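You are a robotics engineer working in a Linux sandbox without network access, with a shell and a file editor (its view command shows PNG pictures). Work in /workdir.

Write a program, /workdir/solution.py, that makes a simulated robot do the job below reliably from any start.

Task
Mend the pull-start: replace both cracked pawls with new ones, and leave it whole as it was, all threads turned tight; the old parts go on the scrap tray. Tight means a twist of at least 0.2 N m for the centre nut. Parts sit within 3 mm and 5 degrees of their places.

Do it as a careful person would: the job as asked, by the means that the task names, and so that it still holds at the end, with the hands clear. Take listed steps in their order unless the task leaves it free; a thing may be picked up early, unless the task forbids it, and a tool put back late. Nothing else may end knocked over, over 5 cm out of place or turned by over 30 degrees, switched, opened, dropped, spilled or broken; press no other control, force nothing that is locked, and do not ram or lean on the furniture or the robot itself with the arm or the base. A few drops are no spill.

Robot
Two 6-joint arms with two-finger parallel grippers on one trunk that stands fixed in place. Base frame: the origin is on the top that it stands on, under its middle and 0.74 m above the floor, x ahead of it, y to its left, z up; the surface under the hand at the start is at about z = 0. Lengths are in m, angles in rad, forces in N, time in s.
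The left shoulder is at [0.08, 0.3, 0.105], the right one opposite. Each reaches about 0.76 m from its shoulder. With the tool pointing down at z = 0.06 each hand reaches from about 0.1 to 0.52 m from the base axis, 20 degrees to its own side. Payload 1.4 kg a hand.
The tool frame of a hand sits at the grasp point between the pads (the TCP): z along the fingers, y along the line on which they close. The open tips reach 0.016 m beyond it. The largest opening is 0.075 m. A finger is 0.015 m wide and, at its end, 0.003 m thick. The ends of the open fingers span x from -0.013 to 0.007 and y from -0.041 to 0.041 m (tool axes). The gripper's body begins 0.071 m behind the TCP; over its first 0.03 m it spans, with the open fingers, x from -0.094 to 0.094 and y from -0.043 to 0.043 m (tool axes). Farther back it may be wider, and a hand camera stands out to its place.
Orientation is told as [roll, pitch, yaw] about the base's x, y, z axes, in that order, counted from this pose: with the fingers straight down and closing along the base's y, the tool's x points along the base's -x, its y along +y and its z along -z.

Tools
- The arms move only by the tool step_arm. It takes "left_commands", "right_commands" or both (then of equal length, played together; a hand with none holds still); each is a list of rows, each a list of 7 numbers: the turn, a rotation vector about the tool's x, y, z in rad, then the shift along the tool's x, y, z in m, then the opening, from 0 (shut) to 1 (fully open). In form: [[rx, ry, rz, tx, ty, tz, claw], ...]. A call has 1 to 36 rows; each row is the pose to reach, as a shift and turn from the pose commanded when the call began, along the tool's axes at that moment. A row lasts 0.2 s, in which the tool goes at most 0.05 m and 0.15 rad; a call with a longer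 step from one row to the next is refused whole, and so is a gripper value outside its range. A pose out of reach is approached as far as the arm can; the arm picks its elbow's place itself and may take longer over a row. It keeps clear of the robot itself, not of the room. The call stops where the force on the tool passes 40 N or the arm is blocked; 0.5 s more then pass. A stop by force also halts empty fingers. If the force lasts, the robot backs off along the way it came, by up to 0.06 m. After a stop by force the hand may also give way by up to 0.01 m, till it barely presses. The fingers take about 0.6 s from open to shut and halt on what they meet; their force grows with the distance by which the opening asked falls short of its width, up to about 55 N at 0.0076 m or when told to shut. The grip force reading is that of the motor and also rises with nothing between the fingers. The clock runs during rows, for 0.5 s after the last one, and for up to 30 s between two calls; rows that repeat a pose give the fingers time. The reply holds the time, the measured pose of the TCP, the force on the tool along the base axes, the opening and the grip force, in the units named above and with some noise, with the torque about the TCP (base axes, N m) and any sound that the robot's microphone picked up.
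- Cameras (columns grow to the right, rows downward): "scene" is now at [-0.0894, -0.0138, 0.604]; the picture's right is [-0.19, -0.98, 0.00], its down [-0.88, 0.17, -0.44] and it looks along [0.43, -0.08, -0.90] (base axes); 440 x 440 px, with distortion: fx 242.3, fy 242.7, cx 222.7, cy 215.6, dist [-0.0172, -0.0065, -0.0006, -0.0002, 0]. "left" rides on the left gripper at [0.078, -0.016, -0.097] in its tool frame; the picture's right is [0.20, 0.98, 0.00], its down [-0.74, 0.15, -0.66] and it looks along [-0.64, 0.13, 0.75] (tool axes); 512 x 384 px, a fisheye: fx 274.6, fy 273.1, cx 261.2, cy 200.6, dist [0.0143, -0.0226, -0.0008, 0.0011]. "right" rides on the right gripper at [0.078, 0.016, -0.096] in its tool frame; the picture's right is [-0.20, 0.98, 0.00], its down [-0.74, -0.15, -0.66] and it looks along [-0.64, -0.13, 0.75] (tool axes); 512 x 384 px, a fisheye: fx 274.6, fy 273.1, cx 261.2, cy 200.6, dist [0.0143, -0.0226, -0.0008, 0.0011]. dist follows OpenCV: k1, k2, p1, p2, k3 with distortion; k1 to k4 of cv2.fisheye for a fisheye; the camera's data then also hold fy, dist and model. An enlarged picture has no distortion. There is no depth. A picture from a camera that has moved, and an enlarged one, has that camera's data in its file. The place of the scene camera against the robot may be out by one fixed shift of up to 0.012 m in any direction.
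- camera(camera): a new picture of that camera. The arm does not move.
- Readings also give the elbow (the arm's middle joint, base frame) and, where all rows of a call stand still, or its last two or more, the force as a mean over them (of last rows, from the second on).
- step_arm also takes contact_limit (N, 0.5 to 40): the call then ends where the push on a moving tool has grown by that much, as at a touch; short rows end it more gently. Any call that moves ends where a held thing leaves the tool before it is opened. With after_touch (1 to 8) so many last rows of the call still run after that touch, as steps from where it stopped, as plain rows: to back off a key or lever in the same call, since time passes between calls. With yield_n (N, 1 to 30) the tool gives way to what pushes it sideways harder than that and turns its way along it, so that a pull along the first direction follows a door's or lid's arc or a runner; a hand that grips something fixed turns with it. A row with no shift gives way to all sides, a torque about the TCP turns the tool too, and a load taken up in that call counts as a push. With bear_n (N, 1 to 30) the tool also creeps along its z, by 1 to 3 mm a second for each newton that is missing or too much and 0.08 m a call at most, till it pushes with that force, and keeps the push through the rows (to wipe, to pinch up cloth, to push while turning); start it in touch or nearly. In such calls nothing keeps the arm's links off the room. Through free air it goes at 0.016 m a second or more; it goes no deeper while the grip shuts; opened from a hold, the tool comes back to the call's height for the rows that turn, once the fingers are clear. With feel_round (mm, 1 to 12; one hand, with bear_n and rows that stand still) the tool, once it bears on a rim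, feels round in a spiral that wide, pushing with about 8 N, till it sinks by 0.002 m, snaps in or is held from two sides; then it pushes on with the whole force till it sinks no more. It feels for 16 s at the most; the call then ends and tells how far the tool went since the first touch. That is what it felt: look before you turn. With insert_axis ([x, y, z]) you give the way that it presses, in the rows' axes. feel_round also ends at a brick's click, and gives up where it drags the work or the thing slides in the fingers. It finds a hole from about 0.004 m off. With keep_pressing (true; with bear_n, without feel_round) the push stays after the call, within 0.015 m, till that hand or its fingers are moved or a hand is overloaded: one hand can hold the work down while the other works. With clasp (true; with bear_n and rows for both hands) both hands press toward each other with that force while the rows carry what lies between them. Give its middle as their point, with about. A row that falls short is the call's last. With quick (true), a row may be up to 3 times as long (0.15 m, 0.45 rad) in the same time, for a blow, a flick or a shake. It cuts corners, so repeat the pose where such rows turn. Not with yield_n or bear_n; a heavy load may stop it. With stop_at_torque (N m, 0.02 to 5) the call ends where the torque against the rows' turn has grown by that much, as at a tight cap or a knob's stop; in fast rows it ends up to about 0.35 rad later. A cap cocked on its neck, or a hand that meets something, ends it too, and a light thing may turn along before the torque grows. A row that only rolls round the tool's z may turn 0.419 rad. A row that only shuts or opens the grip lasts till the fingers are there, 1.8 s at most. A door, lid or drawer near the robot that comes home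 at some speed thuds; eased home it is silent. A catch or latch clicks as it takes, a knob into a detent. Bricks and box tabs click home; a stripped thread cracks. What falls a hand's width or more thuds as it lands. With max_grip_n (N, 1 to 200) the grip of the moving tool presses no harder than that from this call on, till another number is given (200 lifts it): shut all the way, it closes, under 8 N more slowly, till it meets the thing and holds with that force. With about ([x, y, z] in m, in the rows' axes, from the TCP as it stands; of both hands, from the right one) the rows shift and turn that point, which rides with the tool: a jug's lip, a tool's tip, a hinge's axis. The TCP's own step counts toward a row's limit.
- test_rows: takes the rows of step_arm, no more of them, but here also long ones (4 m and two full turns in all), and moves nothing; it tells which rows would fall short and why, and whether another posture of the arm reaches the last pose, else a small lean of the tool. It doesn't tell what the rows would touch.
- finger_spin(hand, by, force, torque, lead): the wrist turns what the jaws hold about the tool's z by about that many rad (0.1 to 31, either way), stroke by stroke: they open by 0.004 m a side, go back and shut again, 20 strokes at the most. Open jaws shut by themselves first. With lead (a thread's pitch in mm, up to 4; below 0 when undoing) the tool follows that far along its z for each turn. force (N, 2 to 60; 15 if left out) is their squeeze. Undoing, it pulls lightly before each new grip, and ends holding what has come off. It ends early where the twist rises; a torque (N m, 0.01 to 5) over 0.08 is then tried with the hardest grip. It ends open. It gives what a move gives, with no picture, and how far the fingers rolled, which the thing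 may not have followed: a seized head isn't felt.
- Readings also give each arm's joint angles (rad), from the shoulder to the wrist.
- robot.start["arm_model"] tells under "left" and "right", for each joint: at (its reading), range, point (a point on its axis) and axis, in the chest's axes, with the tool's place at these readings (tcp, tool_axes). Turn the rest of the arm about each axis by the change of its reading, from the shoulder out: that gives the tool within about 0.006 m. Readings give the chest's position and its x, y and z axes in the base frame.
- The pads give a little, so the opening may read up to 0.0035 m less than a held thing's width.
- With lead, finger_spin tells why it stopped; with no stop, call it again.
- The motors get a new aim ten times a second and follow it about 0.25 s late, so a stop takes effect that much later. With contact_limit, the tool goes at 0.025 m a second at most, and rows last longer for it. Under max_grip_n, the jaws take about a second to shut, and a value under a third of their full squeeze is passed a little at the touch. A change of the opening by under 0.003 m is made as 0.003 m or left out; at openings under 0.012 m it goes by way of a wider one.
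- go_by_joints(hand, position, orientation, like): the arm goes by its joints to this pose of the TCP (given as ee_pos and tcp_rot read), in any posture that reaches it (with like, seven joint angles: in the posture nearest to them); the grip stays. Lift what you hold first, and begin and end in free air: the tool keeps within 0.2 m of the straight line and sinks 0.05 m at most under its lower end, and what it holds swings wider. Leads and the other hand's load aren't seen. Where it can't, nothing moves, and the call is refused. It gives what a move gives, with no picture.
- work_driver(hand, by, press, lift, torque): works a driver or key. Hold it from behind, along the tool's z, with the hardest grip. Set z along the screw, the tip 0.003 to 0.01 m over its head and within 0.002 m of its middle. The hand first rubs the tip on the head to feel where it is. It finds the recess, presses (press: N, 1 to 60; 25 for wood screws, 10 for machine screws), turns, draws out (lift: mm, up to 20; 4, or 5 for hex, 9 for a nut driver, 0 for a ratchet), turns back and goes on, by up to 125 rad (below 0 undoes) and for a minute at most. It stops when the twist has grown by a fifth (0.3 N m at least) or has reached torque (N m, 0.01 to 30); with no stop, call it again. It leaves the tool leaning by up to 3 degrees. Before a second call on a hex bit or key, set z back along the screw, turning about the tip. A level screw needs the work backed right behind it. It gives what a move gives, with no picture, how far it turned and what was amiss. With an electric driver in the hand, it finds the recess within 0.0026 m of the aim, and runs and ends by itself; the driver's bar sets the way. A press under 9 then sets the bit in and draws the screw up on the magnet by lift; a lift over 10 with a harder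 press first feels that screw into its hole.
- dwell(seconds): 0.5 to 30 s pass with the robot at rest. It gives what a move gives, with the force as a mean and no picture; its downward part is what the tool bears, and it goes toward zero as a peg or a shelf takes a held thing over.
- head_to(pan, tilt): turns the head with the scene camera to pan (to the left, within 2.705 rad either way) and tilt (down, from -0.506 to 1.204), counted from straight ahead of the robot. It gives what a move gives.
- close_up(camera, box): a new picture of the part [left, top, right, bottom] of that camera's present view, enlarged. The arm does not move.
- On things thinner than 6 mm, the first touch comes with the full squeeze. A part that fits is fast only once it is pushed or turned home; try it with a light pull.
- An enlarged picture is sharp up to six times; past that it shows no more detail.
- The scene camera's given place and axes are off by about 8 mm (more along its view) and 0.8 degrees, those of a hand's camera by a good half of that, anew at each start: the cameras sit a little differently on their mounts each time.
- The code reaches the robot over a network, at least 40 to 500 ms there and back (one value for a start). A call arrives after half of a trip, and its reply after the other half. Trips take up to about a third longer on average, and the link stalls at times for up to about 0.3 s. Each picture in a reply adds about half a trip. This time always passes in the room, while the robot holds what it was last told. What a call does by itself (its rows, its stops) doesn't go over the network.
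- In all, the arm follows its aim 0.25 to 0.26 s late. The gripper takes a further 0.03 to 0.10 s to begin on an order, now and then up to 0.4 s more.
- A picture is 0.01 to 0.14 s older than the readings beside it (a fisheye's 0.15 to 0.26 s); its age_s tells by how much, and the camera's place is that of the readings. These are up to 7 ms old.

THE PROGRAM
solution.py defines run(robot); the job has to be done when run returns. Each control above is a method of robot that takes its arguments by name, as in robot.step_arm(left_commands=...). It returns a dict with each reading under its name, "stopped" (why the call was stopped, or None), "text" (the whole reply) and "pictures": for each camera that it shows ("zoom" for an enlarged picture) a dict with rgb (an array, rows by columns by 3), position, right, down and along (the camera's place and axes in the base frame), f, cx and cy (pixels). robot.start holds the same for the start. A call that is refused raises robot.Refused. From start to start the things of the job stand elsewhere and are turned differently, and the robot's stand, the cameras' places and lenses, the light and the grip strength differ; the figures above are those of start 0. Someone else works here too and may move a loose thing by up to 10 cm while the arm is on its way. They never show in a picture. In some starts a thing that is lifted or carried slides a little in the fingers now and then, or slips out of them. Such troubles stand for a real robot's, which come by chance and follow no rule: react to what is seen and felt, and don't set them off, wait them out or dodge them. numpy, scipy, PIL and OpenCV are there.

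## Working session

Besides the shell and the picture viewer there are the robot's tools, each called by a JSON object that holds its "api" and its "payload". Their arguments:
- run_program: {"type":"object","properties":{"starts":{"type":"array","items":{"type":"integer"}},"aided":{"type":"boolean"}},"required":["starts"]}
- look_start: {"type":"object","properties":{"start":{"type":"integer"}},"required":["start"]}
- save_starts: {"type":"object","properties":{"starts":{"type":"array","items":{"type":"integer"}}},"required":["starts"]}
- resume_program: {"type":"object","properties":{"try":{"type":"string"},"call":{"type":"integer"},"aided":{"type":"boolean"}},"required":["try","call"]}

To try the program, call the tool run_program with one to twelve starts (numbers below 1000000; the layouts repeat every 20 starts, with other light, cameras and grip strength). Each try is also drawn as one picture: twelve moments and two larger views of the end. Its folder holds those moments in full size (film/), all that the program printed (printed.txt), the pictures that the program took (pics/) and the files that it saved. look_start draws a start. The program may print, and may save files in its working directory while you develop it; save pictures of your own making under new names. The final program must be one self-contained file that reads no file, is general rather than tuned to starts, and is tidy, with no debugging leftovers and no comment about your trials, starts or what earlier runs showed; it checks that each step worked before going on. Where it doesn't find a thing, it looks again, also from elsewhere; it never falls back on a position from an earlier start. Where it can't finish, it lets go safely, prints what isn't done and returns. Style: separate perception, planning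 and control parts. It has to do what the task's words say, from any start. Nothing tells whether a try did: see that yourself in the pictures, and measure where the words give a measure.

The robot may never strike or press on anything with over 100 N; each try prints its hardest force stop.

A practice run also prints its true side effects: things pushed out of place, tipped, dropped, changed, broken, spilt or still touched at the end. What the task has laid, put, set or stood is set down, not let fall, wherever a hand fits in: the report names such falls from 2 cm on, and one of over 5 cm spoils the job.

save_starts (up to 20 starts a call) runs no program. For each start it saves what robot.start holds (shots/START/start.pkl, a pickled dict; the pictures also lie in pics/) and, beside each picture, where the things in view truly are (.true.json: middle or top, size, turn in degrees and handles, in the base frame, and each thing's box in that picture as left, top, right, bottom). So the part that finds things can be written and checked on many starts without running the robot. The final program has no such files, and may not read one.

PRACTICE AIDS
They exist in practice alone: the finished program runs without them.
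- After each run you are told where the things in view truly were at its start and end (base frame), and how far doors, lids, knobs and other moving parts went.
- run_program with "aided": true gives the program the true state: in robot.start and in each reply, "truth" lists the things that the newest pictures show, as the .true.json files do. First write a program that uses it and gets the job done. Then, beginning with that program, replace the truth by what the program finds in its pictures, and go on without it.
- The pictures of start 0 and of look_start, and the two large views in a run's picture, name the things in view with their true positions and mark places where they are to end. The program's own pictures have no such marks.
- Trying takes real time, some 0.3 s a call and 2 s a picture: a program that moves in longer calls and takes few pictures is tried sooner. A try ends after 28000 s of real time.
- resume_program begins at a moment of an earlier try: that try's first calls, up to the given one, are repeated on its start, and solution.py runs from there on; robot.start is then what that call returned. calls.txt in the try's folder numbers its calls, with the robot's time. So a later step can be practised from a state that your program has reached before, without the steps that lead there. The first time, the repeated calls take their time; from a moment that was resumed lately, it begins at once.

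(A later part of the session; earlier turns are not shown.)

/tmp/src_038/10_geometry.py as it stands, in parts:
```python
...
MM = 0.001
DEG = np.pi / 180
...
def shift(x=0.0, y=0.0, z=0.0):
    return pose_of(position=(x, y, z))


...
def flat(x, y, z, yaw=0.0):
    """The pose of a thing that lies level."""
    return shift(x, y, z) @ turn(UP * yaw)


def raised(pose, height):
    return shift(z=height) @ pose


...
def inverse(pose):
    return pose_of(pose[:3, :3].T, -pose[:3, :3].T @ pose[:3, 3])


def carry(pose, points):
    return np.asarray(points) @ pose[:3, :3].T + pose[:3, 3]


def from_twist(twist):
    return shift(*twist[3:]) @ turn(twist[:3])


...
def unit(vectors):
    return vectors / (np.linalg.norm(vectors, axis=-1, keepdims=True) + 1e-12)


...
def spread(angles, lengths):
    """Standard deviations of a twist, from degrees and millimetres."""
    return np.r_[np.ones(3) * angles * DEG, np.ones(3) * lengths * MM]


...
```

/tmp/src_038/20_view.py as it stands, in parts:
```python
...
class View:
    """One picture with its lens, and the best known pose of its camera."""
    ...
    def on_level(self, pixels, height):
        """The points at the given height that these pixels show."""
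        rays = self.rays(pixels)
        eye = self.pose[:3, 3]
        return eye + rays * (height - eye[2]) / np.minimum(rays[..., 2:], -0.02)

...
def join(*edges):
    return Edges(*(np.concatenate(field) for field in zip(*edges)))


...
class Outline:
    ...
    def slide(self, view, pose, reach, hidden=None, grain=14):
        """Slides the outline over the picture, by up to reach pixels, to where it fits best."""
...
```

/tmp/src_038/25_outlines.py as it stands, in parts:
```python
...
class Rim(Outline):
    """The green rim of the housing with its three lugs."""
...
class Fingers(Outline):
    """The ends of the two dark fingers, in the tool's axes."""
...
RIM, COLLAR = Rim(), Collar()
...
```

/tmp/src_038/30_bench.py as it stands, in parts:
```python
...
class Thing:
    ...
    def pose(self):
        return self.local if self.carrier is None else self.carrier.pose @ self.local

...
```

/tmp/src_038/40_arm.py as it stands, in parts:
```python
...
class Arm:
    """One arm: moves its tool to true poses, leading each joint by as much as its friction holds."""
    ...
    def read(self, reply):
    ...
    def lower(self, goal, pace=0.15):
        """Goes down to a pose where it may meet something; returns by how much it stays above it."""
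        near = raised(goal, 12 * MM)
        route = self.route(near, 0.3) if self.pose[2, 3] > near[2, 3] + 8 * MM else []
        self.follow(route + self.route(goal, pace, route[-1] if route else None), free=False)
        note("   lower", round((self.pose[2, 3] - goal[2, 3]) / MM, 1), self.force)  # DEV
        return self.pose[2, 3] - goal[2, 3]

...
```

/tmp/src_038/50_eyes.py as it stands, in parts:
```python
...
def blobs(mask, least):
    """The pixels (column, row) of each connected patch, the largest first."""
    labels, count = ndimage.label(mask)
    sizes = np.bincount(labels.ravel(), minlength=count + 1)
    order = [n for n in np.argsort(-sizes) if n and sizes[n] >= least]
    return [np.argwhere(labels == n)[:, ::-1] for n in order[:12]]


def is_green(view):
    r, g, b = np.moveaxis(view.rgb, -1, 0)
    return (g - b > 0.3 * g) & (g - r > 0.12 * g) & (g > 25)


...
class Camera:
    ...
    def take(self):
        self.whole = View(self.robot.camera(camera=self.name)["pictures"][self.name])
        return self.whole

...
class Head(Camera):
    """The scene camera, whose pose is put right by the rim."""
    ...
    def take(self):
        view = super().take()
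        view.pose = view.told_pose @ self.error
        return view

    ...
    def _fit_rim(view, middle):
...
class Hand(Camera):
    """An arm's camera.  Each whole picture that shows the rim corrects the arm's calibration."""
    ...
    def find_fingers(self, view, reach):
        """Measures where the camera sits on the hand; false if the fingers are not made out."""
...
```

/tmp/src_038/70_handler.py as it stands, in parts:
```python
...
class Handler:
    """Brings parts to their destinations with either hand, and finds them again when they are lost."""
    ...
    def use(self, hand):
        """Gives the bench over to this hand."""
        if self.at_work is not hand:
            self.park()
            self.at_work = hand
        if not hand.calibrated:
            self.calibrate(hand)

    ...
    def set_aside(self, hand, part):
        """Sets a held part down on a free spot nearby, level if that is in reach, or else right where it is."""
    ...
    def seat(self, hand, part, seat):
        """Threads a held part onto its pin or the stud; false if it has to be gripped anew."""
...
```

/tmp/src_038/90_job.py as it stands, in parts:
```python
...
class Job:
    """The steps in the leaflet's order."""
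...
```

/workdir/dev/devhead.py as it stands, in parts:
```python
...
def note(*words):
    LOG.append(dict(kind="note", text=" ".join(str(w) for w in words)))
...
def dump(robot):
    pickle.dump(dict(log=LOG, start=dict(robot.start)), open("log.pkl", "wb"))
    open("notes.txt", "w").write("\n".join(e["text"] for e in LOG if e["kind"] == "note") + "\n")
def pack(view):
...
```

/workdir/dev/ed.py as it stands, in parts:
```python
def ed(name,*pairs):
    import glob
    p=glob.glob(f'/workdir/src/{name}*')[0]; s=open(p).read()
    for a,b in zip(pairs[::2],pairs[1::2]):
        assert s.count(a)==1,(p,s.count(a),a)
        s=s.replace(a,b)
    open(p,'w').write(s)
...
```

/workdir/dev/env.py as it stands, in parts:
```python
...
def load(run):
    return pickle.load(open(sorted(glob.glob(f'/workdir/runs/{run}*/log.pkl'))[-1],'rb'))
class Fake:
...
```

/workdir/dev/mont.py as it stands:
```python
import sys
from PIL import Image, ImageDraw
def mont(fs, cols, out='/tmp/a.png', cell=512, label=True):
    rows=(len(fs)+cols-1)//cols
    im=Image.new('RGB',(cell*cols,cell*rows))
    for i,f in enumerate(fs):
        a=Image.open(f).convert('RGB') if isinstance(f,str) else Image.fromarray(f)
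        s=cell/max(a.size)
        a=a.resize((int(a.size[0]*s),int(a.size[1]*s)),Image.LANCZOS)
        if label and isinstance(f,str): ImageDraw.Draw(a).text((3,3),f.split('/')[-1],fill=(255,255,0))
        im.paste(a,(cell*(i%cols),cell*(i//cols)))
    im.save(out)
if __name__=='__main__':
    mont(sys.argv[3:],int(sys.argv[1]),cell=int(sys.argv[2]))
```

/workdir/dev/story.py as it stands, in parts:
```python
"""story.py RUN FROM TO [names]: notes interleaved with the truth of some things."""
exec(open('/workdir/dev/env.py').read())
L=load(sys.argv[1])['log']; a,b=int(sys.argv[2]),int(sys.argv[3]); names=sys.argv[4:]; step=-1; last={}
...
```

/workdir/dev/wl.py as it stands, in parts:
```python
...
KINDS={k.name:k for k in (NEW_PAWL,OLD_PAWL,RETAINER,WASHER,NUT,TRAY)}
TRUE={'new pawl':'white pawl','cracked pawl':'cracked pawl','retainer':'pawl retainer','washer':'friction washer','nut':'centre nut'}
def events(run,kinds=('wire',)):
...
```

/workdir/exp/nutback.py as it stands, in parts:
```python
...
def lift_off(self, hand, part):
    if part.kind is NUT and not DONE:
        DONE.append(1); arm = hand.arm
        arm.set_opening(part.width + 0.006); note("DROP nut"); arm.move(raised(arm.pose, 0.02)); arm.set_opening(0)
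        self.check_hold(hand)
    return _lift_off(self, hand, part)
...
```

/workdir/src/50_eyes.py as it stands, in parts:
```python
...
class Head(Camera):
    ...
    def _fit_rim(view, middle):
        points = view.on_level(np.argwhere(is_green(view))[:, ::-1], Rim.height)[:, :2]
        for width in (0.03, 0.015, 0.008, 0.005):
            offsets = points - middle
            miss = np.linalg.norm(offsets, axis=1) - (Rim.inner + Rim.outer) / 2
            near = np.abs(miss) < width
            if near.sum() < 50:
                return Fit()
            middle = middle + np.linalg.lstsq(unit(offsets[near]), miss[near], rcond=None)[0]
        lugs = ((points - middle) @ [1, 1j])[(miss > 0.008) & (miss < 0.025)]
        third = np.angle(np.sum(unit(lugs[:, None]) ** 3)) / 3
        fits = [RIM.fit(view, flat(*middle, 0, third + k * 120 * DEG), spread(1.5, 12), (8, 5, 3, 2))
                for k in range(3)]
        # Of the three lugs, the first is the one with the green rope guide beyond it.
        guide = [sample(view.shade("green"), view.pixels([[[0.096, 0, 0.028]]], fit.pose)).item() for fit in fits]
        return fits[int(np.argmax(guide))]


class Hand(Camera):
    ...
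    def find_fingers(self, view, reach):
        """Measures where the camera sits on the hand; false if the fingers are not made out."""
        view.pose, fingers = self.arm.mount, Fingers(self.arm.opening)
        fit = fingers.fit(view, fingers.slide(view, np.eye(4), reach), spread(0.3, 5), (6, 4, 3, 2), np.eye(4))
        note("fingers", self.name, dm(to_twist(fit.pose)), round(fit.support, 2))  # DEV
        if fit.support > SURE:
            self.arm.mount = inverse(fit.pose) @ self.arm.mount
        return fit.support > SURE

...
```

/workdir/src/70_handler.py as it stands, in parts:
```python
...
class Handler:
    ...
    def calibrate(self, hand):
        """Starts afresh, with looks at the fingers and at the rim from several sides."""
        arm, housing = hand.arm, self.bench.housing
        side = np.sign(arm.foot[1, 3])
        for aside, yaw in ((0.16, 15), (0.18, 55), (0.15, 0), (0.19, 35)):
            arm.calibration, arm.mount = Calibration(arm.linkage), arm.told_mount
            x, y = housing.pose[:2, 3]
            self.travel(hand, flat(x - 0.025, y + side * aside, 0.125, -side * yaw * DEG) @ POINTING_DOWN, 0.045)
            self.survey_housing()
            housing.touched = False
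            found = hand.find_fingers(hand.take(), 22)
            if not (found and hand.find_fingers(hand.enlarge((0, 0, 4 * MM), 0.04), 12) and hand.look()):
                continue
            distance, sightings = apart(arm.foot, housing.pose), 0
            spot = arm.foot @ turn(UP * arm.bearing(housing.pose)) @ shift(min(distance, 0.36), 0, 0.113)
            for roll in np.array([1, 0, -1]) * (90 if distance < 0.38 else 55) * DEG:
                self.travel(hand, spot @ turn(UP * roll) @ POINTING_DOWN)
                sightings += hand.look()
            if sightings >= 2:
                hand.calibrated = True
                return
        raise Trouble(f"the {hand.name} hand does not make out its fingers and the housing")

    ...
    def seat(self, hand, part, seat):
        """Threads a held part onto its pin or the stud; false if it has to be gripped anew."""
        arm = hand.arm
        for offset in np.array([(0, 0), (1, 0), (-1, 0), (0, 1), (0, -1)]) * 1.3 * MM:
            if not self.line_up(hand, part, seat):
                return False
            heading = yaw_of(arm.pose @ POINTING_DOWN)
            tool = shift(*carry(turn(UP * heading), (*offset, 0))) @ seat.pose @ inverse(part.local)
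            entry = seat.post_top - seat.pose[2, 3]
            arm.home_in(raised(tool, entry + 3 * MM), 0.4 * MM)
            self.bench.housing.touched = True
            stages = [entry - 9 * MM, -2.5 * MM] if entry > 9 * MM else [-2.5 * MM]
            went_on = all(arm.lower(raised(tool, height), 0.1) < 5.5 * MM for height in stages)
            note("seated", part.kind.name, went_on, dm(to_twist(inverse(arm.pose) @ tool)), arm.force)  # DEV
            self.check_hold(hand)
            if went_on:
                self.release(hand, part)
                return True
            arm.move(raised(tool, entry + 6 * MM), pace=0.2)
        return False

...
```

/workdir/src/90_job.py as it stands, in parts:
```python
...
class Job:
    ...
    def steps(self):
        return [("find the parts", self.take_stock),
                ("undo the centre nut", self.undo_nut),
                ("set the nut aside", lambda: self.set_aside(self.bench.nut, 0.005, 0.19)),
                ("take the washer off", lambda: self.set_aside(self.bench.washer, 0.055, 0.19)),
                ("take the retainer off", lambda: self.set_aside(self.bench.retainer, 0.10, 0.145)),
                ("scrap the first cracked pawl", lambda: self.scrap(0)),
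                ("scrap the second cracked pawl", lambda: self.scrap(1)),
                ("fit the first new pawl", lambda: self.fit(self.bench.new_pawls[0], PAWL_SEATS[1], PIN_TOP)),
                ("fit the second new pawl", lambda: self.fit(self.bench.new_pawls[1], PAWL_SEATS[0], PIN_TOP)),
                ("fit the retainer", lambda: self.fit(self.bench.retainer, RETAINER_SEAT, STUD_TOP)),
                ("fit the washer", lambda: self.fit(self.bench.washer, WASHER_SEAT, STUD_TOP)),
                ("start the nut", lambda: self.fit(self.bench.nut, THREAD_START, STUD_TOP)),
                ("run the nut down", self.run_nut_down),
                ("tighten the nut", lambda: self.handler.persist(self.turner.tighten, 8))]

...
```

```bash
cd /workdir && cat > /tmp/ns.py <<'E'
exec(open('/workdir/dev/env.py').read())
for f in sorted(glob.glob('/workdir/runs/0[123]*/log.pkl')):
    nf=f.replace('log.pkl','notes.txt')
    if 'seated nut' not in open(nf).read(): continue
    L=pickle.load(open(f,'rb'))['log']
    def tr(e):
        T={t['name']:t for t in e['truth']}
        if 'centre nut' not in T: return None
        ref=T.get('pawl retainer')
        if ref is None: return None
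        n=T['centre nut']; return np.r_[(np.array(n['centre'])-np.r_[ref['centre'][:2],0])*1000,n.get('tilt') or 0]
    for i,e in enumerate(L):
        if e['kind']=='note' and e['text'].startswith('seated nut'):
            T=[tr(x) for x in L[:i] if x['kind']=='truth'][-2:]
            after=[tr(x) for x in L[i:] if x['kind']=='truth'][:4]
            notes=[x['text'] for x in L[:i] if x['kind']=='note']
            home=[t for t in notes if t.startswith('   home')][-1]; held=[t for t in notes if t.startswith('held')][-1]
            def s(x): return 'None' if x is None else ' '.join(f'{v:.0f}' for v in x)
            print(f.split('/')[-2],notes[-1].split()[1],'| home',' '.join(home.replace('[',' ').replace(']',' ').split()[-3:]),'| end',' '.join(e['text'].split(']')[0].split()[-3:]),'| T',' ; '.join(map(s,T)),'->',s(after[-1]) if after else '')
E
python3 /tmp/ns.py
```

```text
012_start22 1.8 | home -0.21 0.29 0.09 | end -0.25 -0.04 -0.68 | T 1 0 93 1 ; 0 0 86 0 -> 0 0 86 0
012_start23 1.1 | home 0.03 -0.29 -0.24 | end 0.84 -0.31 -1.5 | T 0 1 93 1 ; -1 0 86 0 -> -1 0 86 0
012_start24 1.0 | home -0.2 -0.3 -0.67 | end 0.7 -0.05 -1.65 | T -1 1 93 1 ; 0 0 86 0 -> 0 0 86 0
012_start25 1.3 | home 0.2 0.13 -0.39 | end -0.12 0.25 -1.24 | T 0 0 92 1 ; 0 0 86 0 -> 0 0 86 0
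012_start26 1.3 | home -0.01 -0.19 -0.31 | end -0.23 -0.19 -1.2 | T -1 0 93 1 ; -1 0 86 0 -> -1 0 86 0
012_start32 1.7 | home 0.04 -0.67 -0.17 | end -0.5 -0.21 -0.71 | T 0 1 92 1 ; 0 0 86 0 -> 0 0 86 0
012_start36 1.4 | home 0.03 0.07 0.32 | end -0.53 0.51 -1.07 | T -1 0 93 1 ; 0 0 86 0 -> 0 0 86 0
012_start37 1.2 | home -0.04 -0.39 -0.39 | end 0.01 -0.76 -1.32 | T -1 0 93 1 ; -1 0 86 0 -> -1 0 86 0
012_start38 1.2 | home 0.77 0.23 0.5 | end -0.44 0.25 -1.23 | T 0 0 93 1 ; 0 0 86 0 -> 0 0 86 0
014_start44 0.7 | home 0.55 -0.42 0.57 | end -0.43 -0.12 -1.8 | T 0 0 94 2 ; 0 -1 86 0 -> 0 -1 86 0
014_start49 1.1 | home -0.02 -0.29 -0.39 | end -0.54 0.36 -1.29 | T 1 1 93 1 ; 0 1 86 0 -> 0 1 86 0
015_start100 1.1 | home -2.07 -0.79 -0.9 | end -0.92 -0.98 -1.22 | T -1 2 92 1 ; 0 0 86 0 -> 0 0 86 0
015_start103 1.7 | home -0.31 -0.08 -0.2 | end -1.24 0.01 -0.63 | T 0 0 93 1 ; 0 0 86 0 -> 0 0 86 0
015_start104 1.4 | home 0.31 -0.33 -0.52 | end -0.41 -0.29 -1.09 | T 1 0 93 1 ; 1 0 86 0 -> 1 0 86 0
015_start106 1.4 | home -0.05 -0.3 -0.17 | end -0.46 0.29 -0.99 | T 1 1 93 1 ; 1 1 86 0 -> 1 1 86 0
015_start108 0.8 | home -0.08 -0.19 -0.22 | end 0.75 -0.06 -1.64 | T 0 0 93 2 ; -1 0 86 0 -> -1 0 86 0
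015_start110 1.4 | home -0.13 -0.13 -0.02 | end 0.32 -0.31 -1.13 | T 0 0 92 1 ; 0 0 86 0 -> 0 0 86 0
015_start111 2.1 | home 0.17 0.2 0.17 | end -0.3 -0.67 -0.39 | T -1 -1 93 1 ; -1 0 86 0 -> -1 0 86 0
015_start112 0.9 | home 0.28 -0.16 0.09 | end -0.26 -0.37 -1.62 | T -1 -1 94 2 ; 0 0 86 0 -> 0 0 86 0
015_start113 1.9 | home 0.19 0.36 -1.01 | end 0.43 0.19 -0.72 | T 1 0 92 1 ; -1 1 86 0 -> -1 1 86 0
015_start114 1.4 | home 0.92 -0.11 0.46 | end -0.48 0.83 -1.06 | T 1 1 93 1 ; -1 0 86 0 -> -1 0 86 0
015_start118 1.6 | home 0.66 0.46 0.27 | end -0.22 -0.92 -0.93 | T 1 -1 93 1 ; 0 0 86 0 -> 0 0 86 0
015_start119 1.6 | home 0.21 0.41 0.25 | end -0.11 0.69 -0.91 | T 0 1 93 3 ; 0 0 86 0 -> 0 0 86 0
016_start121 -1.1 | home -0.19 -0.26 -0.04 | end -1.44 -0.25 -3.42 | T 1 1 96 179 ; 0 1 88 179 -> 0 1 79 180
016_start121 -0.3 | home -0.04 0.07 -0.15 | end -0.58 0.45 -2.74 | T 0 0 96 179 ; -1 0 88 179 -> 0 0 79 180
016_start121 -0.7 | home 0.46 0.52 -0.45 | end -0.49 -0.14 -3.2 | T 0 1 96 178 ; 0 0 88 179 -> 0 0 79 180
016_start121 -0.1 | home 0.01 0.22 -0.28 | end 0.29 0.42 -2.65 | T 0 0 96 179 ; 0 0 88 179 -> 0 1 79 180
016_start121 -1.0 | home -0.03 0.16 0.1 | end -1.02 0.23 -3.4 | T 0 0 96 179 ; 0 1 87 179 -> 0 0 79 180
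016_start121 -0.7 | home 0.29 -0.19 0.1 | end -0.64 0.65 -3.08 | T 1 1 97 179 ; 0 1 88 179 -> 0 1 79 180
016_start121 0.4 | home -0. -0.25 -0.92 | end -0.65 0.23 -2.02 | T 0 1 96 179 ; -1 0 89 179 -> 1 1 79 180
016_start121 0.5 | home -0.61 -0.29 -0.12 | end -0.3 0.03 -1.97 | T -1 1 96 179 ; 0 0 89 179 -> 0 1 79 180
016_start121 -0.2 | home 0.84 -0.2 0.01 | end -0.96 -0.07 -2.61 | T 1 0 97 179 ; 0 2 88 179 -> 0 0 79 180
016_start121 0.3 | home 0.42 0.24 -0.35 | end 0.31 -0.06 -2.27 | T 0 1 96 179 ; 0 0 89 179 -> 0 0 79 180
016_start121 -1.1 | home -0.23 0.12 -0.45 | end -0.17 -0.21 -3.59 | T 0 1 96 179 ; 0 0 87 179 -> 0 0 79 180
016_start121 -0.8 | home 0.08 -0.45 -1.4 | end -0.48 -0.29 -3.3 | T 1 1 95 179 ; 0 1 88 179 -> 0 1 79 180
016_start121 -0.4 | home 0.06 0.29 0.04 | end -0.82 -0.17 -2.77 | T 0 0 97 179 ; 0 1 88 179 -> 0 1 79 180
016_start121 -1.4 | home 0.35 -0.07 -0.03 | end -0.72 -0.59 -3.78 | T 0 1 97 179 ; 0 1 87 179 -> 0 1 79 180
016_start122 1.9 | home -1.1 -0.74 -0.29 | end 0.17 0.02 -0.65 | T 0 2 92 1 ; -1 0 86 0 -> -1 0 86 0
016_start125 1.7 | home -0.28 -0.64 -0.77 | end 1.38 0.06 -1.07 | T -1 1 92 1 ; 0 0 86 0 -> 0 0 86 0
016_start127 -0.8 | home 0.59 -0.47 0.18 | end -1.3 0.37 -3.11 | T -1 0 97 179 ; -2 1 88 179 -> -2 1 79 180
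016_start127 0.6 | home -1.28 0.76 -0.09 | end -0.1 -0.83 -1.87 | T -3 1 97 179 ; -1 0 89 179 -> -2 0 79 180
016_start127 -0.6 | home 0.09 0.01 -0.19 | end -0.78 0.76 -3.04 | T -1 0 97 179 ; -1 1 88 179 -> -1 0 79 180
016_start127 -1.7 | home 0.04 -0.32 -0.08 | end -0.82 0.07 -4.1 | T -1 0 97 179 ; -1 0 87 179 -> -1 0 79 180
016_start127 -0.3 | home -0.29 0.44 0.03 | end -0.54 0.05 -2.77 | T -2 1 97 178 ; -1 0 89 178 -> -1 0 79 180
016_start127 -0.3 | home 1.07 0.02 -0.28 | end -0.62 -0.59 -2.76 | T 0 0 97 178 ; 0 1 89 178 -> 0 0 79 180
016_start127 -0.6 | home -0.17 -0.07 -0.34 | end -0.61 0.45 -3.09 | T 0 1 97 178 ; 0 0 88 178 -> 0 0 79 180
016_start127 -0.7 | home 0.14 0.03 -0.03 | end -0.97 -0.77 -3.08 | T 0 0 97 179 ; -1 1 88 179 -> 0 1 79 180
016_start127 -0.4 | home 0.01 -0.26 -0.04 | end -1.55 -0.28 -2.69 | T 0 1 97 179 ; -1 1 89 178 -> 0 0 79 180
016_start127 0.2 | home 0.27 0.07 0.01 | end -1.47 -0.72 -2.12 | T 0 1 97 179 ; 0 2 89 178 -> 0 5 85 145
016_start127 -0.2 | home -1.52 0.29 -0.67 | end 0.04 -0.48 -2.71 | T -1 1 96 178 ; 0 0 89 179 -> -1 0 79 180
016_start127 -1.2 | home 0.36 0.09 -0.15 | end -0.84 -0.47 -3.58 | T 0 -1 97 179 ; -1 0 87 179 -> -1 0 79 180
016_start127 0.9 | home -0.68 0.11 -0.51 | end 0.66 -0.12 -1.76 | T -1 1 96 179 ; 0 0 90 179 -> 0 0 79 180
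016_start129 1.6 | home 0.64 0.8 0.72 | end -0.22 0.5 -0.83 | T 0 0 94 1 ; 0 0 86 0 -> 0 0 86 0
016_start132 1.4 | home 0.3 0.06 -0.89 | end 0.61 0.04 -1.18 | T 1 0 92 1 ; 0 0 86 0 -> 0 0 86 0
016_start136 1.4 | home 0.72 -0.33 0.13 | end -0. 0.39 -1.15 | T 1 -1 97 179 ; 1 -1 90 179 -> 0 -1 79 180
016_start136 -0.6 | home 0.02 -0.16 0.22 | end -0.88 -0.5 -2.95 | T 0 -1 97 179 ; 0 0 88 179 -> 0 -1 79 180
016_start136 0.0 | home -1.2 0.06 -0.81 | end -0.16 0.72 -2.49 | T -1 0 95 179 ; 0 -2 88 179 -> 1 -1 79 180
016_start136 -0.6 | home 0.14 0.24 -0.22 | end -0.25 -0.17 -3.14 | T 0 -1 96 178 ; 0 -1 88 179 -> 0 -1 79 180
016_start136 -1.0 | home 0.32 -0.06 -0.13 | end -0.68 -0.47 -3.41 | T 0 0 96 179 ; 0 0 87 179 -> 0 0 79 180
016_start136 -0.1 | home -0.77 0. -0.63 | end -0.42 -0.4 -2.56 | T -1 1 96 179 ; 0 0 88 179 -> -1 0 79 180
016_start136 0.1 | home 0.21 0.76 -0.23 | end -0.51 0.88 -2.37 | T 0 0 97 179 ; -1 0 89 179 -> 0 0 79 180
016_start136 1.1 | home -0.88 -0.44 -1.18 | end 1.02 0.14 -1.55 | T 0 1 95 179 ; 1 -1 90 179 -> 0 0 79 180
016_start136 -0.3 | home 0.15 -0.14 -0.31 | end 0.09 -0.43 -2.8 | T 0 0 96 179 ; 0 0 88 179 -> 0 0 79 180
016_start136 -0.1 | home -0.5 -0.7 -0.29 | end -0.6 -0.46 -2.56 | T 0 1 96 179 ; 0 1 88 179 -> 0 -1 79 180
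016_start136 0.2 | home -0.33 0.15 -0.13 | end -1.08 0.1 -2.13 | T 0 1 96 178 ; -1 1 89 178 -> 0 -1 79 180
016_start136 -0.1 | home -0.37 -0.7 -0.76 | end -0.11 -0.57 -2.6 | T -1 0 96 178 ; -1 0 89 178 -> -1 0 79 180
016_start136 0.7 | home 0.25 0.49 -0.34 | end -0.47 0.26 -1.71 | T 0 0 96 179 ; -1 0 89 179 -> 0 0 79 180
016_start136 -0.0 | home -0.31 0.31 -0.18 | end -0.39 0.42 -2.51 | T -1 0 97 179 ; -1 -1 89 179 -> 0 0 79 180
016_start136 0.4 | home -0.18 0.23 -0.2 | end -0.57 -0.16 -2.04 | T -1 0 96 179 ; 0 0 89 179 -> -1 0 79 180
016_start137 1.5 | home 0.29 0.56 -0.51 | end -0.14 -0.17 -0.94 | T 0 -1 92 0 ; 0 0 86 0 -> 0 0 86 0
017_start127 1.4 | home -0.45 0.38 -0.27 | end -0.19 0.31 -1.11 | T -1 0 93 1 ; 0 0 86 0 -> 0 0 86 0
018_start120 1.5 | home -0.64 -0.21 0.3 | end -0.29 -0.29 -1.01 | T 1 1 93 1 ; 1 0 86 0 -> 1 0 86 0
018_start121 2.0 | home -0.37 0.09 -0.2 | end -0.73 -0.04 -0.5 | T -1 0 92 0 ; 0 0 86 0 -> 0 0 86 0
018_start123 1.1 | home -0.37 0.37 0.08 | end 0.47 -0.06 -1.46 | T -1 0 93 2 ; 0 -1 86 0 -> 0 -1 86 0
018_start136 1.5 | home 0.27 0.68 -0.37 | end 0.03 -0.19 -1.05 | T 0 -1 93 1 ; 0 0 86 0 -> 0 0 86 0
018_start143 0.9 | home -0.2 0.15 -0.25 | end 0.14 0.56 -1.6 | T 0 1 93 1 ; 0 0 86 0 -> 0 0 86 0
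018_start144 1.4 | home -0.2 -0.98 -1.68 | end 0.72 -1. -1.19 | T 1 0 91 2 ; 1 -1 86 0 -> 1 -1 86 0
018_start149 2.1 | home 0.53 -1.01 -0.61 | end -0.44 1.09 -0.44 | T -1 1 92 1 ; 0 0 86 0 -> 0 0 86 0
018_start155 1.1 | home 0.02 -0.01 0.07 | end 0.01 -0.23 -1.39 | T 0 0 93 2 ; 0 0 86 0 -> 0 0 86 0
018_start158 1.7 | home -0.09 -0.14 -0.1 | end -0.16 0.24 -0.74 | T 0 -1 93 1 ; 0 0 86 0 -> 0 0 86 0
023_start222 1.4 | home 0.37 -0.02 0.31 | end 0.22 -0.43 -1.15 | T 0 1 93 1 ; 0 1 86 0 -> 0 1 86 0
023_start231 1.7 | home -0.81 0.34 -0.04 | end -0.23 1.01 -0.78 | T -2 -1 93 1 ; 0 0 86 0 -> 0 0 86 0
023_start234 0.5 | home 0.16 -0.56 -0.8 | end -0.62 0.58 -1.9 | T -1 1 93 3 ; 0 1 86 0 -> 0 1 86 0
023_start239 1.2 | home 0.91 0.13 0.65 | end 0.13 0.26 -1.31 | T 0 -1 94 1 ; 0 0 86 0 -> 0 0 86 0
027_start5415 1.8 | home -0.51 -0.21 -1.76 | end -0.35 1.31 -0.63 | T 0 1 91 1 ; 0 0 86 0 -> 0 0 86 0
029_start5415 2.0 | home -0.3 -0.2 0.05 | end -0.43 -0.61 -0.42 | T 0 1 92 1 ; -1 0 86 0 -> -1 0 86 0
031_start300 1.3 | home 0.23 -0.25 0.01 | end 0.46 0.29 -1.25 | T 0 -1 93 1 ; 0 0 86 0 -> 0 0 86 0
031_start302 1.9 | home 0.12 -0.84 0.54 | end 0.25 0.08 -0.67 | T -1 -1 93 1 ; -1 0 86 0 -> -1 0 86 0
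031_start305 1.6 | home 0.17 -0.33 -0.15 | end 0.02 -0.9 -0.95 | T 0 0 93 1 ; 0 0 86 0 -> 0 0 86 0
031_start307 1.2 | home -0.87 -0.48 0.33 | end -0.16 0.17 -1.29 | T -1 1 94 2 ; 0 0 86 0 -> 0 0 86 0
031_start309 2.4 | home -0.28 -0.96 -0.84 | end 0.46 0.95 -0.13 | T -2 0 91 0 ; 0 0 86 0 -> 0 0 86 0
031_start311 1.2 | home 0.19 0.19 -0.2 | end -0.53 0.17 -1.2 | T 0 0 93 2 ; 0 0 86 0 -> 0 0 86 0
031_start316 1.3 | home 0.46 -0.13 -1.14 | end 0.88 0.25 -1.33 | T 0 0 92 1 ; 1 -1 86 0 -> 1 -1 86 0
031_start317 1.3 | home -0.1 -0.01 0.32 | end 0.08 0.01 -1.23 | T 1 1 93 1 ; 1 1 86 0 -> 1 1 86 0
033_start303 1.6 | home -0.44 0.32 -0.49 | end -0.59 0.15 -0.78 | T 0 0 92 0 ; 0 0 86 0 -> 0 0 86 0
033_start321 1.6 | home -0.23 -0.11 0.07 | end 0.29 -0.12 -1.01 | T 0 -1 93 1 ; 0 0 86 0 -> 0 0 86 0
033_start324 1.9 | home 0.58 0.48 0.36 | end -0.24 0.22 -0.57 | T 1 -1 93 1 ; 0 0 86 0 -> 0 0 86 0
033_start328 2.4 | home -0.12 0.21 -0.01 | end 0.3 0.72 -0.1 | T 2 -1 92 1 ; -1 0 86 0 -> -1 0 86 0
033_start330 4.1 | home 0.07 -0.26 -0.45 | end 1.47 -1.66 1.41 | T 0 0 92 1 ; 1 -2 89 1 -> 1 -3 87 16
033_start330 1.3 | home -0.07 0.05 -0.29 | end -0.17 -0.25 -1.18 | T 0 0 92 1 ; 0 1 86 0 -> 0 1 86 0
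033_start333 1.5 | home -0.09 -0.25 -0.03 | end 0.16 -0.32 -1.05 | T -2 0 93 1 ; -1 0 86 0 -> -1 0 86 0
033_start335 1.2 | home -0. -0.04 -0.35 | end -0.11 0.24 -1.26 | T 0 -1 93 0 ; 0 1 86 0 -> 0 1 86 0
033_start338 4.3 | home 1.09 1.2 1.83 | end 2.6 0.85 1.4 | T 1 -1 94 0 ; 3 -1 89 0 -> 22 -41 51 180
033_start338 1.6 | home 0.37 -0.7 -0.45 | end 0.15 0.25 -0.92 | T 0 -1 92 1 ; 0 -1 86 0 -> 0 -1 86 0
034_start340 1.3 | home -0.39 0.26 0.48 | end 0.22 -0.05 -1.2 | T -1 1 93 1 ; 0 0 86 0 -> 0 0 86 0
034_start343 0.8 | home 0.24 0.48 -0.51 | end 0.23 0.25 -1.77 | T -1 0 93 2 ; 1 0 86 0 -> 1 0 86 0
034_start349 1.5 | home -0.89 0.15 -0.87 | end 1.94 -0.81 -1.28 | T -1 2 92 1 ; 0 1 86 0 -> 0 1 86 0
034_start358 1.6 | home 0.23 -0.36 -0.34 | end -0.37 -0.03 -0.85 | T 1 1 93 1 ; 0 0 86 0 -> 0 0 86 0
```

```bash
cd /workdir && cat dev/ed.py && python3 - <<'E'
exec(open('/workdir/dev/ed.py').read())
ed('50','''        view.pose, fingers = self.arm.mount, Fingers(self.arm.opening)
        fit = fingers.fit(view, fingers.slide(view, np.eye(4), reach), spread(0.3, 5), (6, 4, 3, 2), np.eye(4))
''','''        view.pose, fingers = self.arm.mount, Fingers(self.arm.opening)
        depths = np.array([0, -7, 7, -14, 14, -21, 21]) * MM   # the camera's place is least sure along its view
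        starts = [fingers.slide(view, shift(*depth * view.pose[:3, 2]), reach) for depth in depths]
        fit = max((fingers.fit(view, start, spread(0.3, 5), (6, 4, 3, 2), np.eye(4)) for start in starts),
                  key=lambda fit: fit.support)
''')
ed('70','hand.find_fingers(hand.take(), 22)','hand.find_fingers(hand.take(), 28)',
'''        arm = hand.arm
        for offset in np.array([(0, 0), (1, 0), (-1, 0), (0, 1), (0, -1)]) * 1.3 * MM:
''','''        arm, entry = hand.arm, seat.post_top - seat.pose[2, 3]
        for number, offset in enumerate(np.array([(0, 0), (0, 0), (1, 0), (-1, 0), (0, 1), (0, -1)]) * 1.3 * MM):
''','''            entry = seat.post_top - seat.pose[2, 3]
''','',
'''            went_on = all(arm.lower(raised(tool, height), 0.1) < 5.5 * MM for height in stages)
''','''            # A part that only stands on the post's end stops the hand this much too high, or more.
            perched = min(entry / 2 + (1.5 + 0.2 * number) * MM, 5.5 * MM)
            went_on = all(arm.lower(raised(tool, height), 0.1) < perched for height in stages)
''')
E
cat > /tmp/ff3.py <<'E'
exec(open('/workdir/dev/env.py').read())
import json,types
from PIL import Image
def pic(f):
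    d=json.load(open(f[:-4]+'.json')); d['rgb']=np.array(Image.open(f).convert('RGB')); return View(d)
R=np.random.default_rng(0); res=[]; hres=[]
told={s:Arm(Fake(pickle.load(open('/workdir/shots/918353/start.pkl','rb'))),s).told_mount for s in ('left','right')}
for run in sorted(glob.glob('/workdir/runs/03[89]_*')+glob.glob('/workdir/runs/040_*')):
    P=sorted(glob.glob(run+'/pics/*.png'),key=lambda f:int(f.split('/')[-1].split('_')[0]))
    for side in ('left','right'):
        i=[k for k,f in enumerate(P) if side in f and k>2][0]
        v=pic(P[i]); h=types.SimpleNamespace(name=side,arm=types.SimpleNamespace(mount=told[side],opening=0.045))
        ok=Hand.find_fingers(h,v,28); ref=h.arm.mount; s1=LOG[-1]['text'].split()[-1]; s2=None; d2=0
        if 'zoom' in P[i+1]:
            Hand.find_fingers(h,pic(P[i+1]),12); s2=LOG[-1]['text'].split()[-1]; d2=np.linalg.norm((h.arm.mount-ref)[:3,3])/MM
        bad=0
        for k in range(6):
            h.arm.mount=ref@from_twist(R.normal(size=6)*spread(0.6,[4.5,4.5,10]))
            ok2=Hand.find_fingers(h,v,28); e=np.linalg.norm(carry(inverse(h.arm.mount),(0,0,0.005))-carry(inverse(ref),(0,0,0.005)))/MM
            bad+=(not ok2) or e>1
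        res.append((float(s1),float(s2 or 1),d2,bad))
    z=pic(P[4]); assert 'zoom' in P[4]; w=pic(P[3])
    def head(d):
        w.pose=w.told_pose@shift(z=d); z.pose=w.pose@inverse(w.told_pose)@z.told_pose
        for patch in blobs(ndimage.binary_closing(is_green(w),iterations=2),60)[:4]:
            pts=w.on_level(patch,Rim.height)[:,:2]; lo,hi=pts.min(0),pts.max(0)
            if 0.11<(hi-lo).max()<0.24:
                f=Head._fit_rim(z,(lo+hi)/2); return f.support, (inverse(z.pose)@f.pose)[2,3]/MM if f.support else 0
        return 0,0
    r=[head(d*MM) for d in (0,-50,-35,-20,20,35,50)]; hres.append([a for a,b in r]+[b-r[0][1] for a,b in r[1:]])
res=np.array(res); print('hands',len(res),'min support',res[:,:2].min(0),'max refine',res[:,2].max().round(2),'bad',res[:,3].sum(),'of',6*len(res))
hres=np.array(hres); print('head min',hres.min(0),'\nmax',hres.max(0),'\nmedian',np.median(hres,0))
E
python3 /tmp/ff3.py; grep -n "Trouble\b" src/*.py | grep raise; cat exp/nutback.py; sed -n '/^def run/,$p' src/90_job.py
```

```text
def ed(name,*pairs):
    import glob
    p=glob.glob(f'/workdir/src/{name}*')[0]; s=open(p).read()
    for a,b in zip(pairs[::2],pairs[1::2]):
        assert s.count(a)==1,(p,s.count(a),a)
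        s=s.replace(a,b)
    open(p,'w').write(s)
def between(name,start,end,new):
    import glob
    p=glob.glob(f'/workdir/src/{name}*')[0]; s=open(p).read()
    assert s.count(start)==1,(p,s.count(start),start)
    i=s.index(start); j=s.index(end,i+len(start)) if end else len(s)
    open(p,'w').write(s[:i]+new+s[j:])
hands 64 min support [0.76 0.71] max refine 1.42 bad 2.0 of 384
head min [  0.99   0.15   0.25   0.26   0.99   0.31   0.21   0.03   0.02   0.01  -0.03 -16.93 -33.97] 
max [ 1.    1.    1.    1.    1.    1.    1.   51.56 30.87 28.79 -0.01 -0.02 -0.03] 
median [ 1.    0.29  1.    1.    1.    1.    1.   24.45  0.04  0.02 -0.02 -0.03 -0.05]
src/60_planner.py:171:            raise Trouble(f"there is no place for the {kind.name}")
src/70_handler.py:85:        raise Trouble(f"the {hand.name} hand does not make out its fingers and the housing")
src/70_handler.py:113:                raise Trouble("the housing is not to be found")
src/70_handler.py:123:            raise Trouble(f"the {thing.kind.name} is not to be found where a hand can take it")
src/70_handler.py:166:        raise Trouble(f"after several tries, {reason}")
src/80_nut.py:45:            raise Trouble("the nut is out of reach")
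src/90_job.py:48:        raise Trouble("the pull-start, the scrap tray and two new pawls are not all to be seen")
STOP_AFTER = 2
_lift_off = Handler.lift_off
DONE = []
def lift_off(self, hand, part):
    if part.kind is NUT and not DONE:
        DONE.append(1); arm = hand.arm
        arm.set_opening(part.width + 0.006); note("DROP nut"); arm.move(raised(arm.pose, 0.02)); arm.set_opening(0)
        self.check_hold(hand)
    return _lift_off(self, hand, part)
Handler.lift_off = lift_off
def run(robot):
    job = Job(robot)
    job, first = resumed(job, robot)  # DEV
    steps = job.steps()
    for number, (name, step) in enumerate(steps):
        if skip(job, number, first, name): continue  # DEV
        try:
            step()
        except Exception as trouble:
            import traceback; note(traceback.format_exc())  # DEV
            print(f"Could not {name}: {trouble}.")
            print("Not done: " + "; ".join(name for name, _ in steps[number:]) + ".")
            break
    else:
        print("Both pawls are replaced and the nut is tight.")
    try:
        job.clear_hands()
    except Exception as trouble:
        print(f"Could not take the hands clear: {trouble}.")
```

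```bash
cd /workdir && python3 - <<'E'
exec(open('/workdir/dev/ed.py').read())
ed('50','''        fits = [RIM.fit(view, flat(*middle, 0, third + k * 120 * DEG), spread(1.5, 12), (8, 5, 3, 2))
                for k in range(3)]
''','''        sight = unit(np.r_[middle, Rim.height] - view.pose[:3, 3])
        fits = [max((RIM.fit(view, shift(*depth * sight) @ guess, spread(1.5, 12), (8, 5, 3, 2), guess)
                     for depth in (0, -0.03, 0.03)), key=lambda fit: fit.support)
                for guess in (flat(*middle, 0, third + k * 120 * DEG) for k in range(3))]
''')
E
python3 /tmp/ff3.py
cat > exp/perch.py <<'E'
SKIP = (3, 4, 5, 6, 7, 8, 9, 10, 12)
STOP_AFTER = 11
BIAS = []
_line_up = Handler.line_up
def line_up(self, hand, part, seat):
    ok = _line_up(self, hand, part, seat)
    if ok and BIAS:
        b = BIAS.pop(); note("BIAS", b); part.local = shift(*np.array(b) * MM) @ part.local
    return ok
Handler.line_up = line_up
_fit = Job.fit
def fit(self, part, local, post_top):
    for n, b in enumerate([None, (3.2, 0, 0), None, (0, -3.2, 0), None, (-2.4, 0, 0)]):
        note("== STEP 11 again", n)
        if n: self.set_aside(part, 0.005, 0.19)
        BIAS[:] = [b] if b else []
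        _fit(self, part, local, post_top)
        dump(self.head.robot)
    self.handler.use([h for h in self.handler.hands if h.name == "right"][0])
Job.fit = fit
E
python3 dev/build.py exp/perch.py
```

```text
hands 64 min support [0.76 0.71] max refine 1.42 bad 2.0 of 384
head min [ 0.99  0.3   0.33  0.99  0.99  0.99  0.79  0.03  0.02  0.01 -0.03 -0.05 -0.07] 
max [ 1.    1.    1.    1.    1.    1.    1.   27.71 25.23  0.02 -0.01 -0.02 -0.03] 
median [ 1.    1.    1.    1.    1.    1.    1.    0.05  0.03  0.02 -0.02 -0.03 -0.05]
2512 lines
```

{"api": "run_program", "payload": {"starts": [604204,918347,918353], "aided": true}}

```text
start 604204: the program ran to its end; ended at 377 s after 295 calls; force stops 0; side effects: none; picture: runs/042_start604204/film.png
truly, at the start (base frame, m): white pawl middle [0.184, -0.156, 0.012], turned -42.0 degrees; white pawl middle [0.25, -0.149, 0.017], turned 24.0 degrees; pawl retainer middle [0.315, 0.05, 0.059], turned -90.0 degrees; centre nut middle [0.315, 0.05, 0.079], turned -90.0 degrees; cracked pawl middle [0.286, 0.036, 0.047], turned -105.0 degrees; cracked pawl middle [0.344, 0.064, 0.047], turned 75.0 degrees; scrap tray middle [0.425, -0.155, 0.024], turned -90.0 degrees; blue t-shirt middle [0.376, -0.467, 0.05], its own corners (two of the hem, then the upper outer ends) [[0.419, -0.368, 0.006], [0.4, -0.4, 0.005], [0.336, -0.37, 0.034], [0.351, -0.37, 0.008]], the middle of its top edge [0.355, -0.525, 0.082], 12% lying open; washing basket middle [0.37, -0.47, 0.045], turned 0.0 degrees; pull-start middle [0.341, 0.05, 0.046], turned -90.0 degrees; pull-start job board middle [0.35, 0.05, 0.005], turned -90.0 degrees; pull-start leaflet middle [0.628, 0.088, 0.133], turned -92.0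 degrees
truly, at the end (base frame, m): white pawl middle [0.183, -0.156, 0.012], turned -43.0 degrees; white pawl middle [0.25, -0.149, 0.017], turned 24.0 degrees; pawl retainer middle [0.304, 0.061, 0.059], turned -91.0 degrees; friction washer middle [0.304, 0.061, 0.068], turned -91.0 degrees; centre nut middle [0.305, 0.061, 0.086], turned -45.0 degrees; cracked pawl middle [0.276, 0.048, 0.047], turned -106.0 degrees; cracked pawl middle [0.333, 0.074, 0.047], turned 75.0 degrees; scrap tray middle [0.425, -0.155, 0.024], turned -90.0 degrees; blue t-shirt middle [0.376, -0.467, 0.05], its own corners (two of the hem, then the upper outer ends) [[0.419, -0.368, 0.006], [0.4, -0.4, 0.005], [0.336, -0.37, 0.034], [0.351, -0.37, 0.008]], the middle of its top edge [0.355, -0.525, 0.082], 12% lying open; washing basket middle [0.37, -0.47, 0.045], turned 0.0 degrees; pull-start middle [0.331, 0.06, 0.046], turned -91.0 degrees; pull-start job board middle [0.35, 0.05, 0.005], turned -90.0 degrees; pull-start leaflet middle [0.628, 0.088, 0.133], turned -92.0 degrees
Both pawls are replaced and the nut is tight.

start 918347: the program ran to its end; ended at 402 s after 305 calls; force stops 0; side effects: none; picture: runs/042_start918347/film.png
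truly, at the start (base frame, m): white pawl middle [0.132, -0.112, 0.012], turned 172.0 degrees; white pawl middle [0.179, -0.073, 0.017], turned 10.0 degrees; pawl retainer middle [0.265, 0.1, 0.059], turned -90.0 degrees; friction washer middle [0.265, 0.1, 0.068], turned -90.0 degrees; centre nut middle [0.265, 0.1, 0.079], turned -90.0 degrees; cracked pawl middle [0.236, 0.086, 0.047], turned -105.0 degrees; cracked pawl middle [0.294, 0.114, 0.047], turned 75.0 degrees; scrap tray middle [0.356, -0.103, 0.024], turned -66.0 degrees; blue t-shirt middle [0.326, -0.417, 0.05], its own corners (two of the hem, then the upper outer ends) [[0.369, -0.318, 0.006], [0.35, -0.35, 0.005], [0.286, -0.32, 0.034], [0.301, -0.32, 0.008]], the middle of its top edge [0.305, -0.475, 0.082], 12% lying open; washing basket middle [0.32, -0.42, 0.045], turned 0.0 degrees; pull-start job board middle [0.3, 0.1, 0.005], turned -90.0 degrees; pull-start middle [0.291, 0.1, 0.046], turned -90.0 degrees; pull-start leaflet middle [0.578, 0.094, 0.133], turned -93.0 degrees
truly, at the end (base frame, m): white pawl middle [0.132, -0.111, 0.012], turned 172.0 degrees; white pawl middle [0.179, -0.073, 0.017], turned 10.0 degrees; pawl retainer middle [0.251, 0.113, 0.059], turned -89.0 degrees; friction washer middle [0.251, 0.113, 0.068], turned -89.0 degrees; centre nut middle [0.251, 0.113, 0.086], turned -19.0 degrees; cracked pawl middle [0.223, 0.099, 0.047], turned -104.0 degrees; cracked pawl middle [0.279, 0.127, 0.047], turned 75.0 degrees; scrap tray middle [0.356, -0.103, 0.024], turned -66.0 degrees; blue t-shirt middle [0.326, -0.417, 0.05], its own corners (two of the hem, then the upper outer ends) [[0.369, -0.318, 0.006], [0.35, -0.35, 0.005], [0.286, -0.32, 0.034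], [0.301, -0.32, 0.008]], the middle of its top edge [0.305, -0.475, 0.082], 12% lying open; washing basket middle [0.32, -0.42, 0.045], turned 0.0 degrees; pull-start middle [0.277, 0.114, 0.046], turned -89.0 degrees; pull-start job board middle [0.3, 0.1, 0.005], turned -90.0 degrees; pull-start leaflet middle [0.578, 0.094, 0.133], turned -93.0 degrees
Both pawls are replaced and the nut is tight.

start 918353: the program ran to its end; ended at 437 s after 301 calls; force stops 0; side effects: none; picture: runs/042_start918353/film.png
truly, at the start (base frame, m): white pawl middle [0.171, -0.062, 0.017], turned -46.0 degrees; white pawl middle [0.25, -0.099, 0.017], turned -43.0 degrees; pawl retainer middle [0.265, 0.1, 0.059], turned -90.0 degrees; centre nut middle [0.265, 0.1, 0.079], turned -90.0 degrees; cracked pawl middle [0.236, 0.086, 0.047], turned -105.0 degrees; cracked pawl middle [0.294, 0.114, 0.047], turned 75.0 degrees; scrap tray middle [0.375, -0.105, 0.024], turned -90.0 degrees; blue t-shirt middle [0.326, -0.417, 0.05], its own corners (two of the hem, then the upper outer ends) [[0.369, -0.318, 0.006], [0.35, -0.35, 0.005], [0.286, -0.32, 0.034], [0.301, -0.32, 0.008]], the middle of its top edge [0.305, -0.475, 0.082], 12% lying open; washing basket middle [0.32, -0.42, 0.045], turned 0.0 degrees; pull-start job board middle [0.3, 0.1, 0.005], turned -90.0 degrees; pull-start middle [0.291, 0.1, 0.046], turned -90.0 degrees; pull-start leaflet middle [0.582, 0.059, 0.133], turned -92.0 degrees
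truly, at the end (base frame, m): white pawl middle [0.171, -0.062, 0.017], turned -46.0 degrees; white pawl middle [0.249, -0.099, 0.017], turned -43.0 degrees; pawl retainer middle [0.249, 0.113, 0.059], turned -91.0 degrees; friction washer middle [0.249, 0.113, 0.068], turned -91.0 degrees; centre nut middle [0.249, 0.113, 0.086], turned -46.0 degrees; cracked pawl middle [0.22, 0.099, 0.047], turned -106.0 degrees; cracked pawl middle [0.277, 0.126, 0.047], turned 75.0 degrees; scrap tray middle [0.375, -0.105, 0.024], turned -90.0 degrees; blue t-shirt middle [0.326, -0.417, 0.05], its own corners (two of the hem, then the upper outer ends) [[0.369, -0.318, 0.006], [0.35, -0.35, 0.005], [0.286, -0.32, 0.034], [0.301, -0.32, 0.008]], the middle of its top edge [0.305, -0.475, 0.082], 12% lying open; washing basket middle [0.32, -0.42, 0.045], turned 0.0 degrees; pull-start middle [0.275, 0.113, 0.046], turned -90.0 degrees; pull-start job board middle [0.3, 0.1, 0.005], turned -90.0 degrees; pull-start leaflet middle [0.582, 0.059, 0.133], turned -92.0 degrees
Both pawls are replaced and the nut is tight.
```

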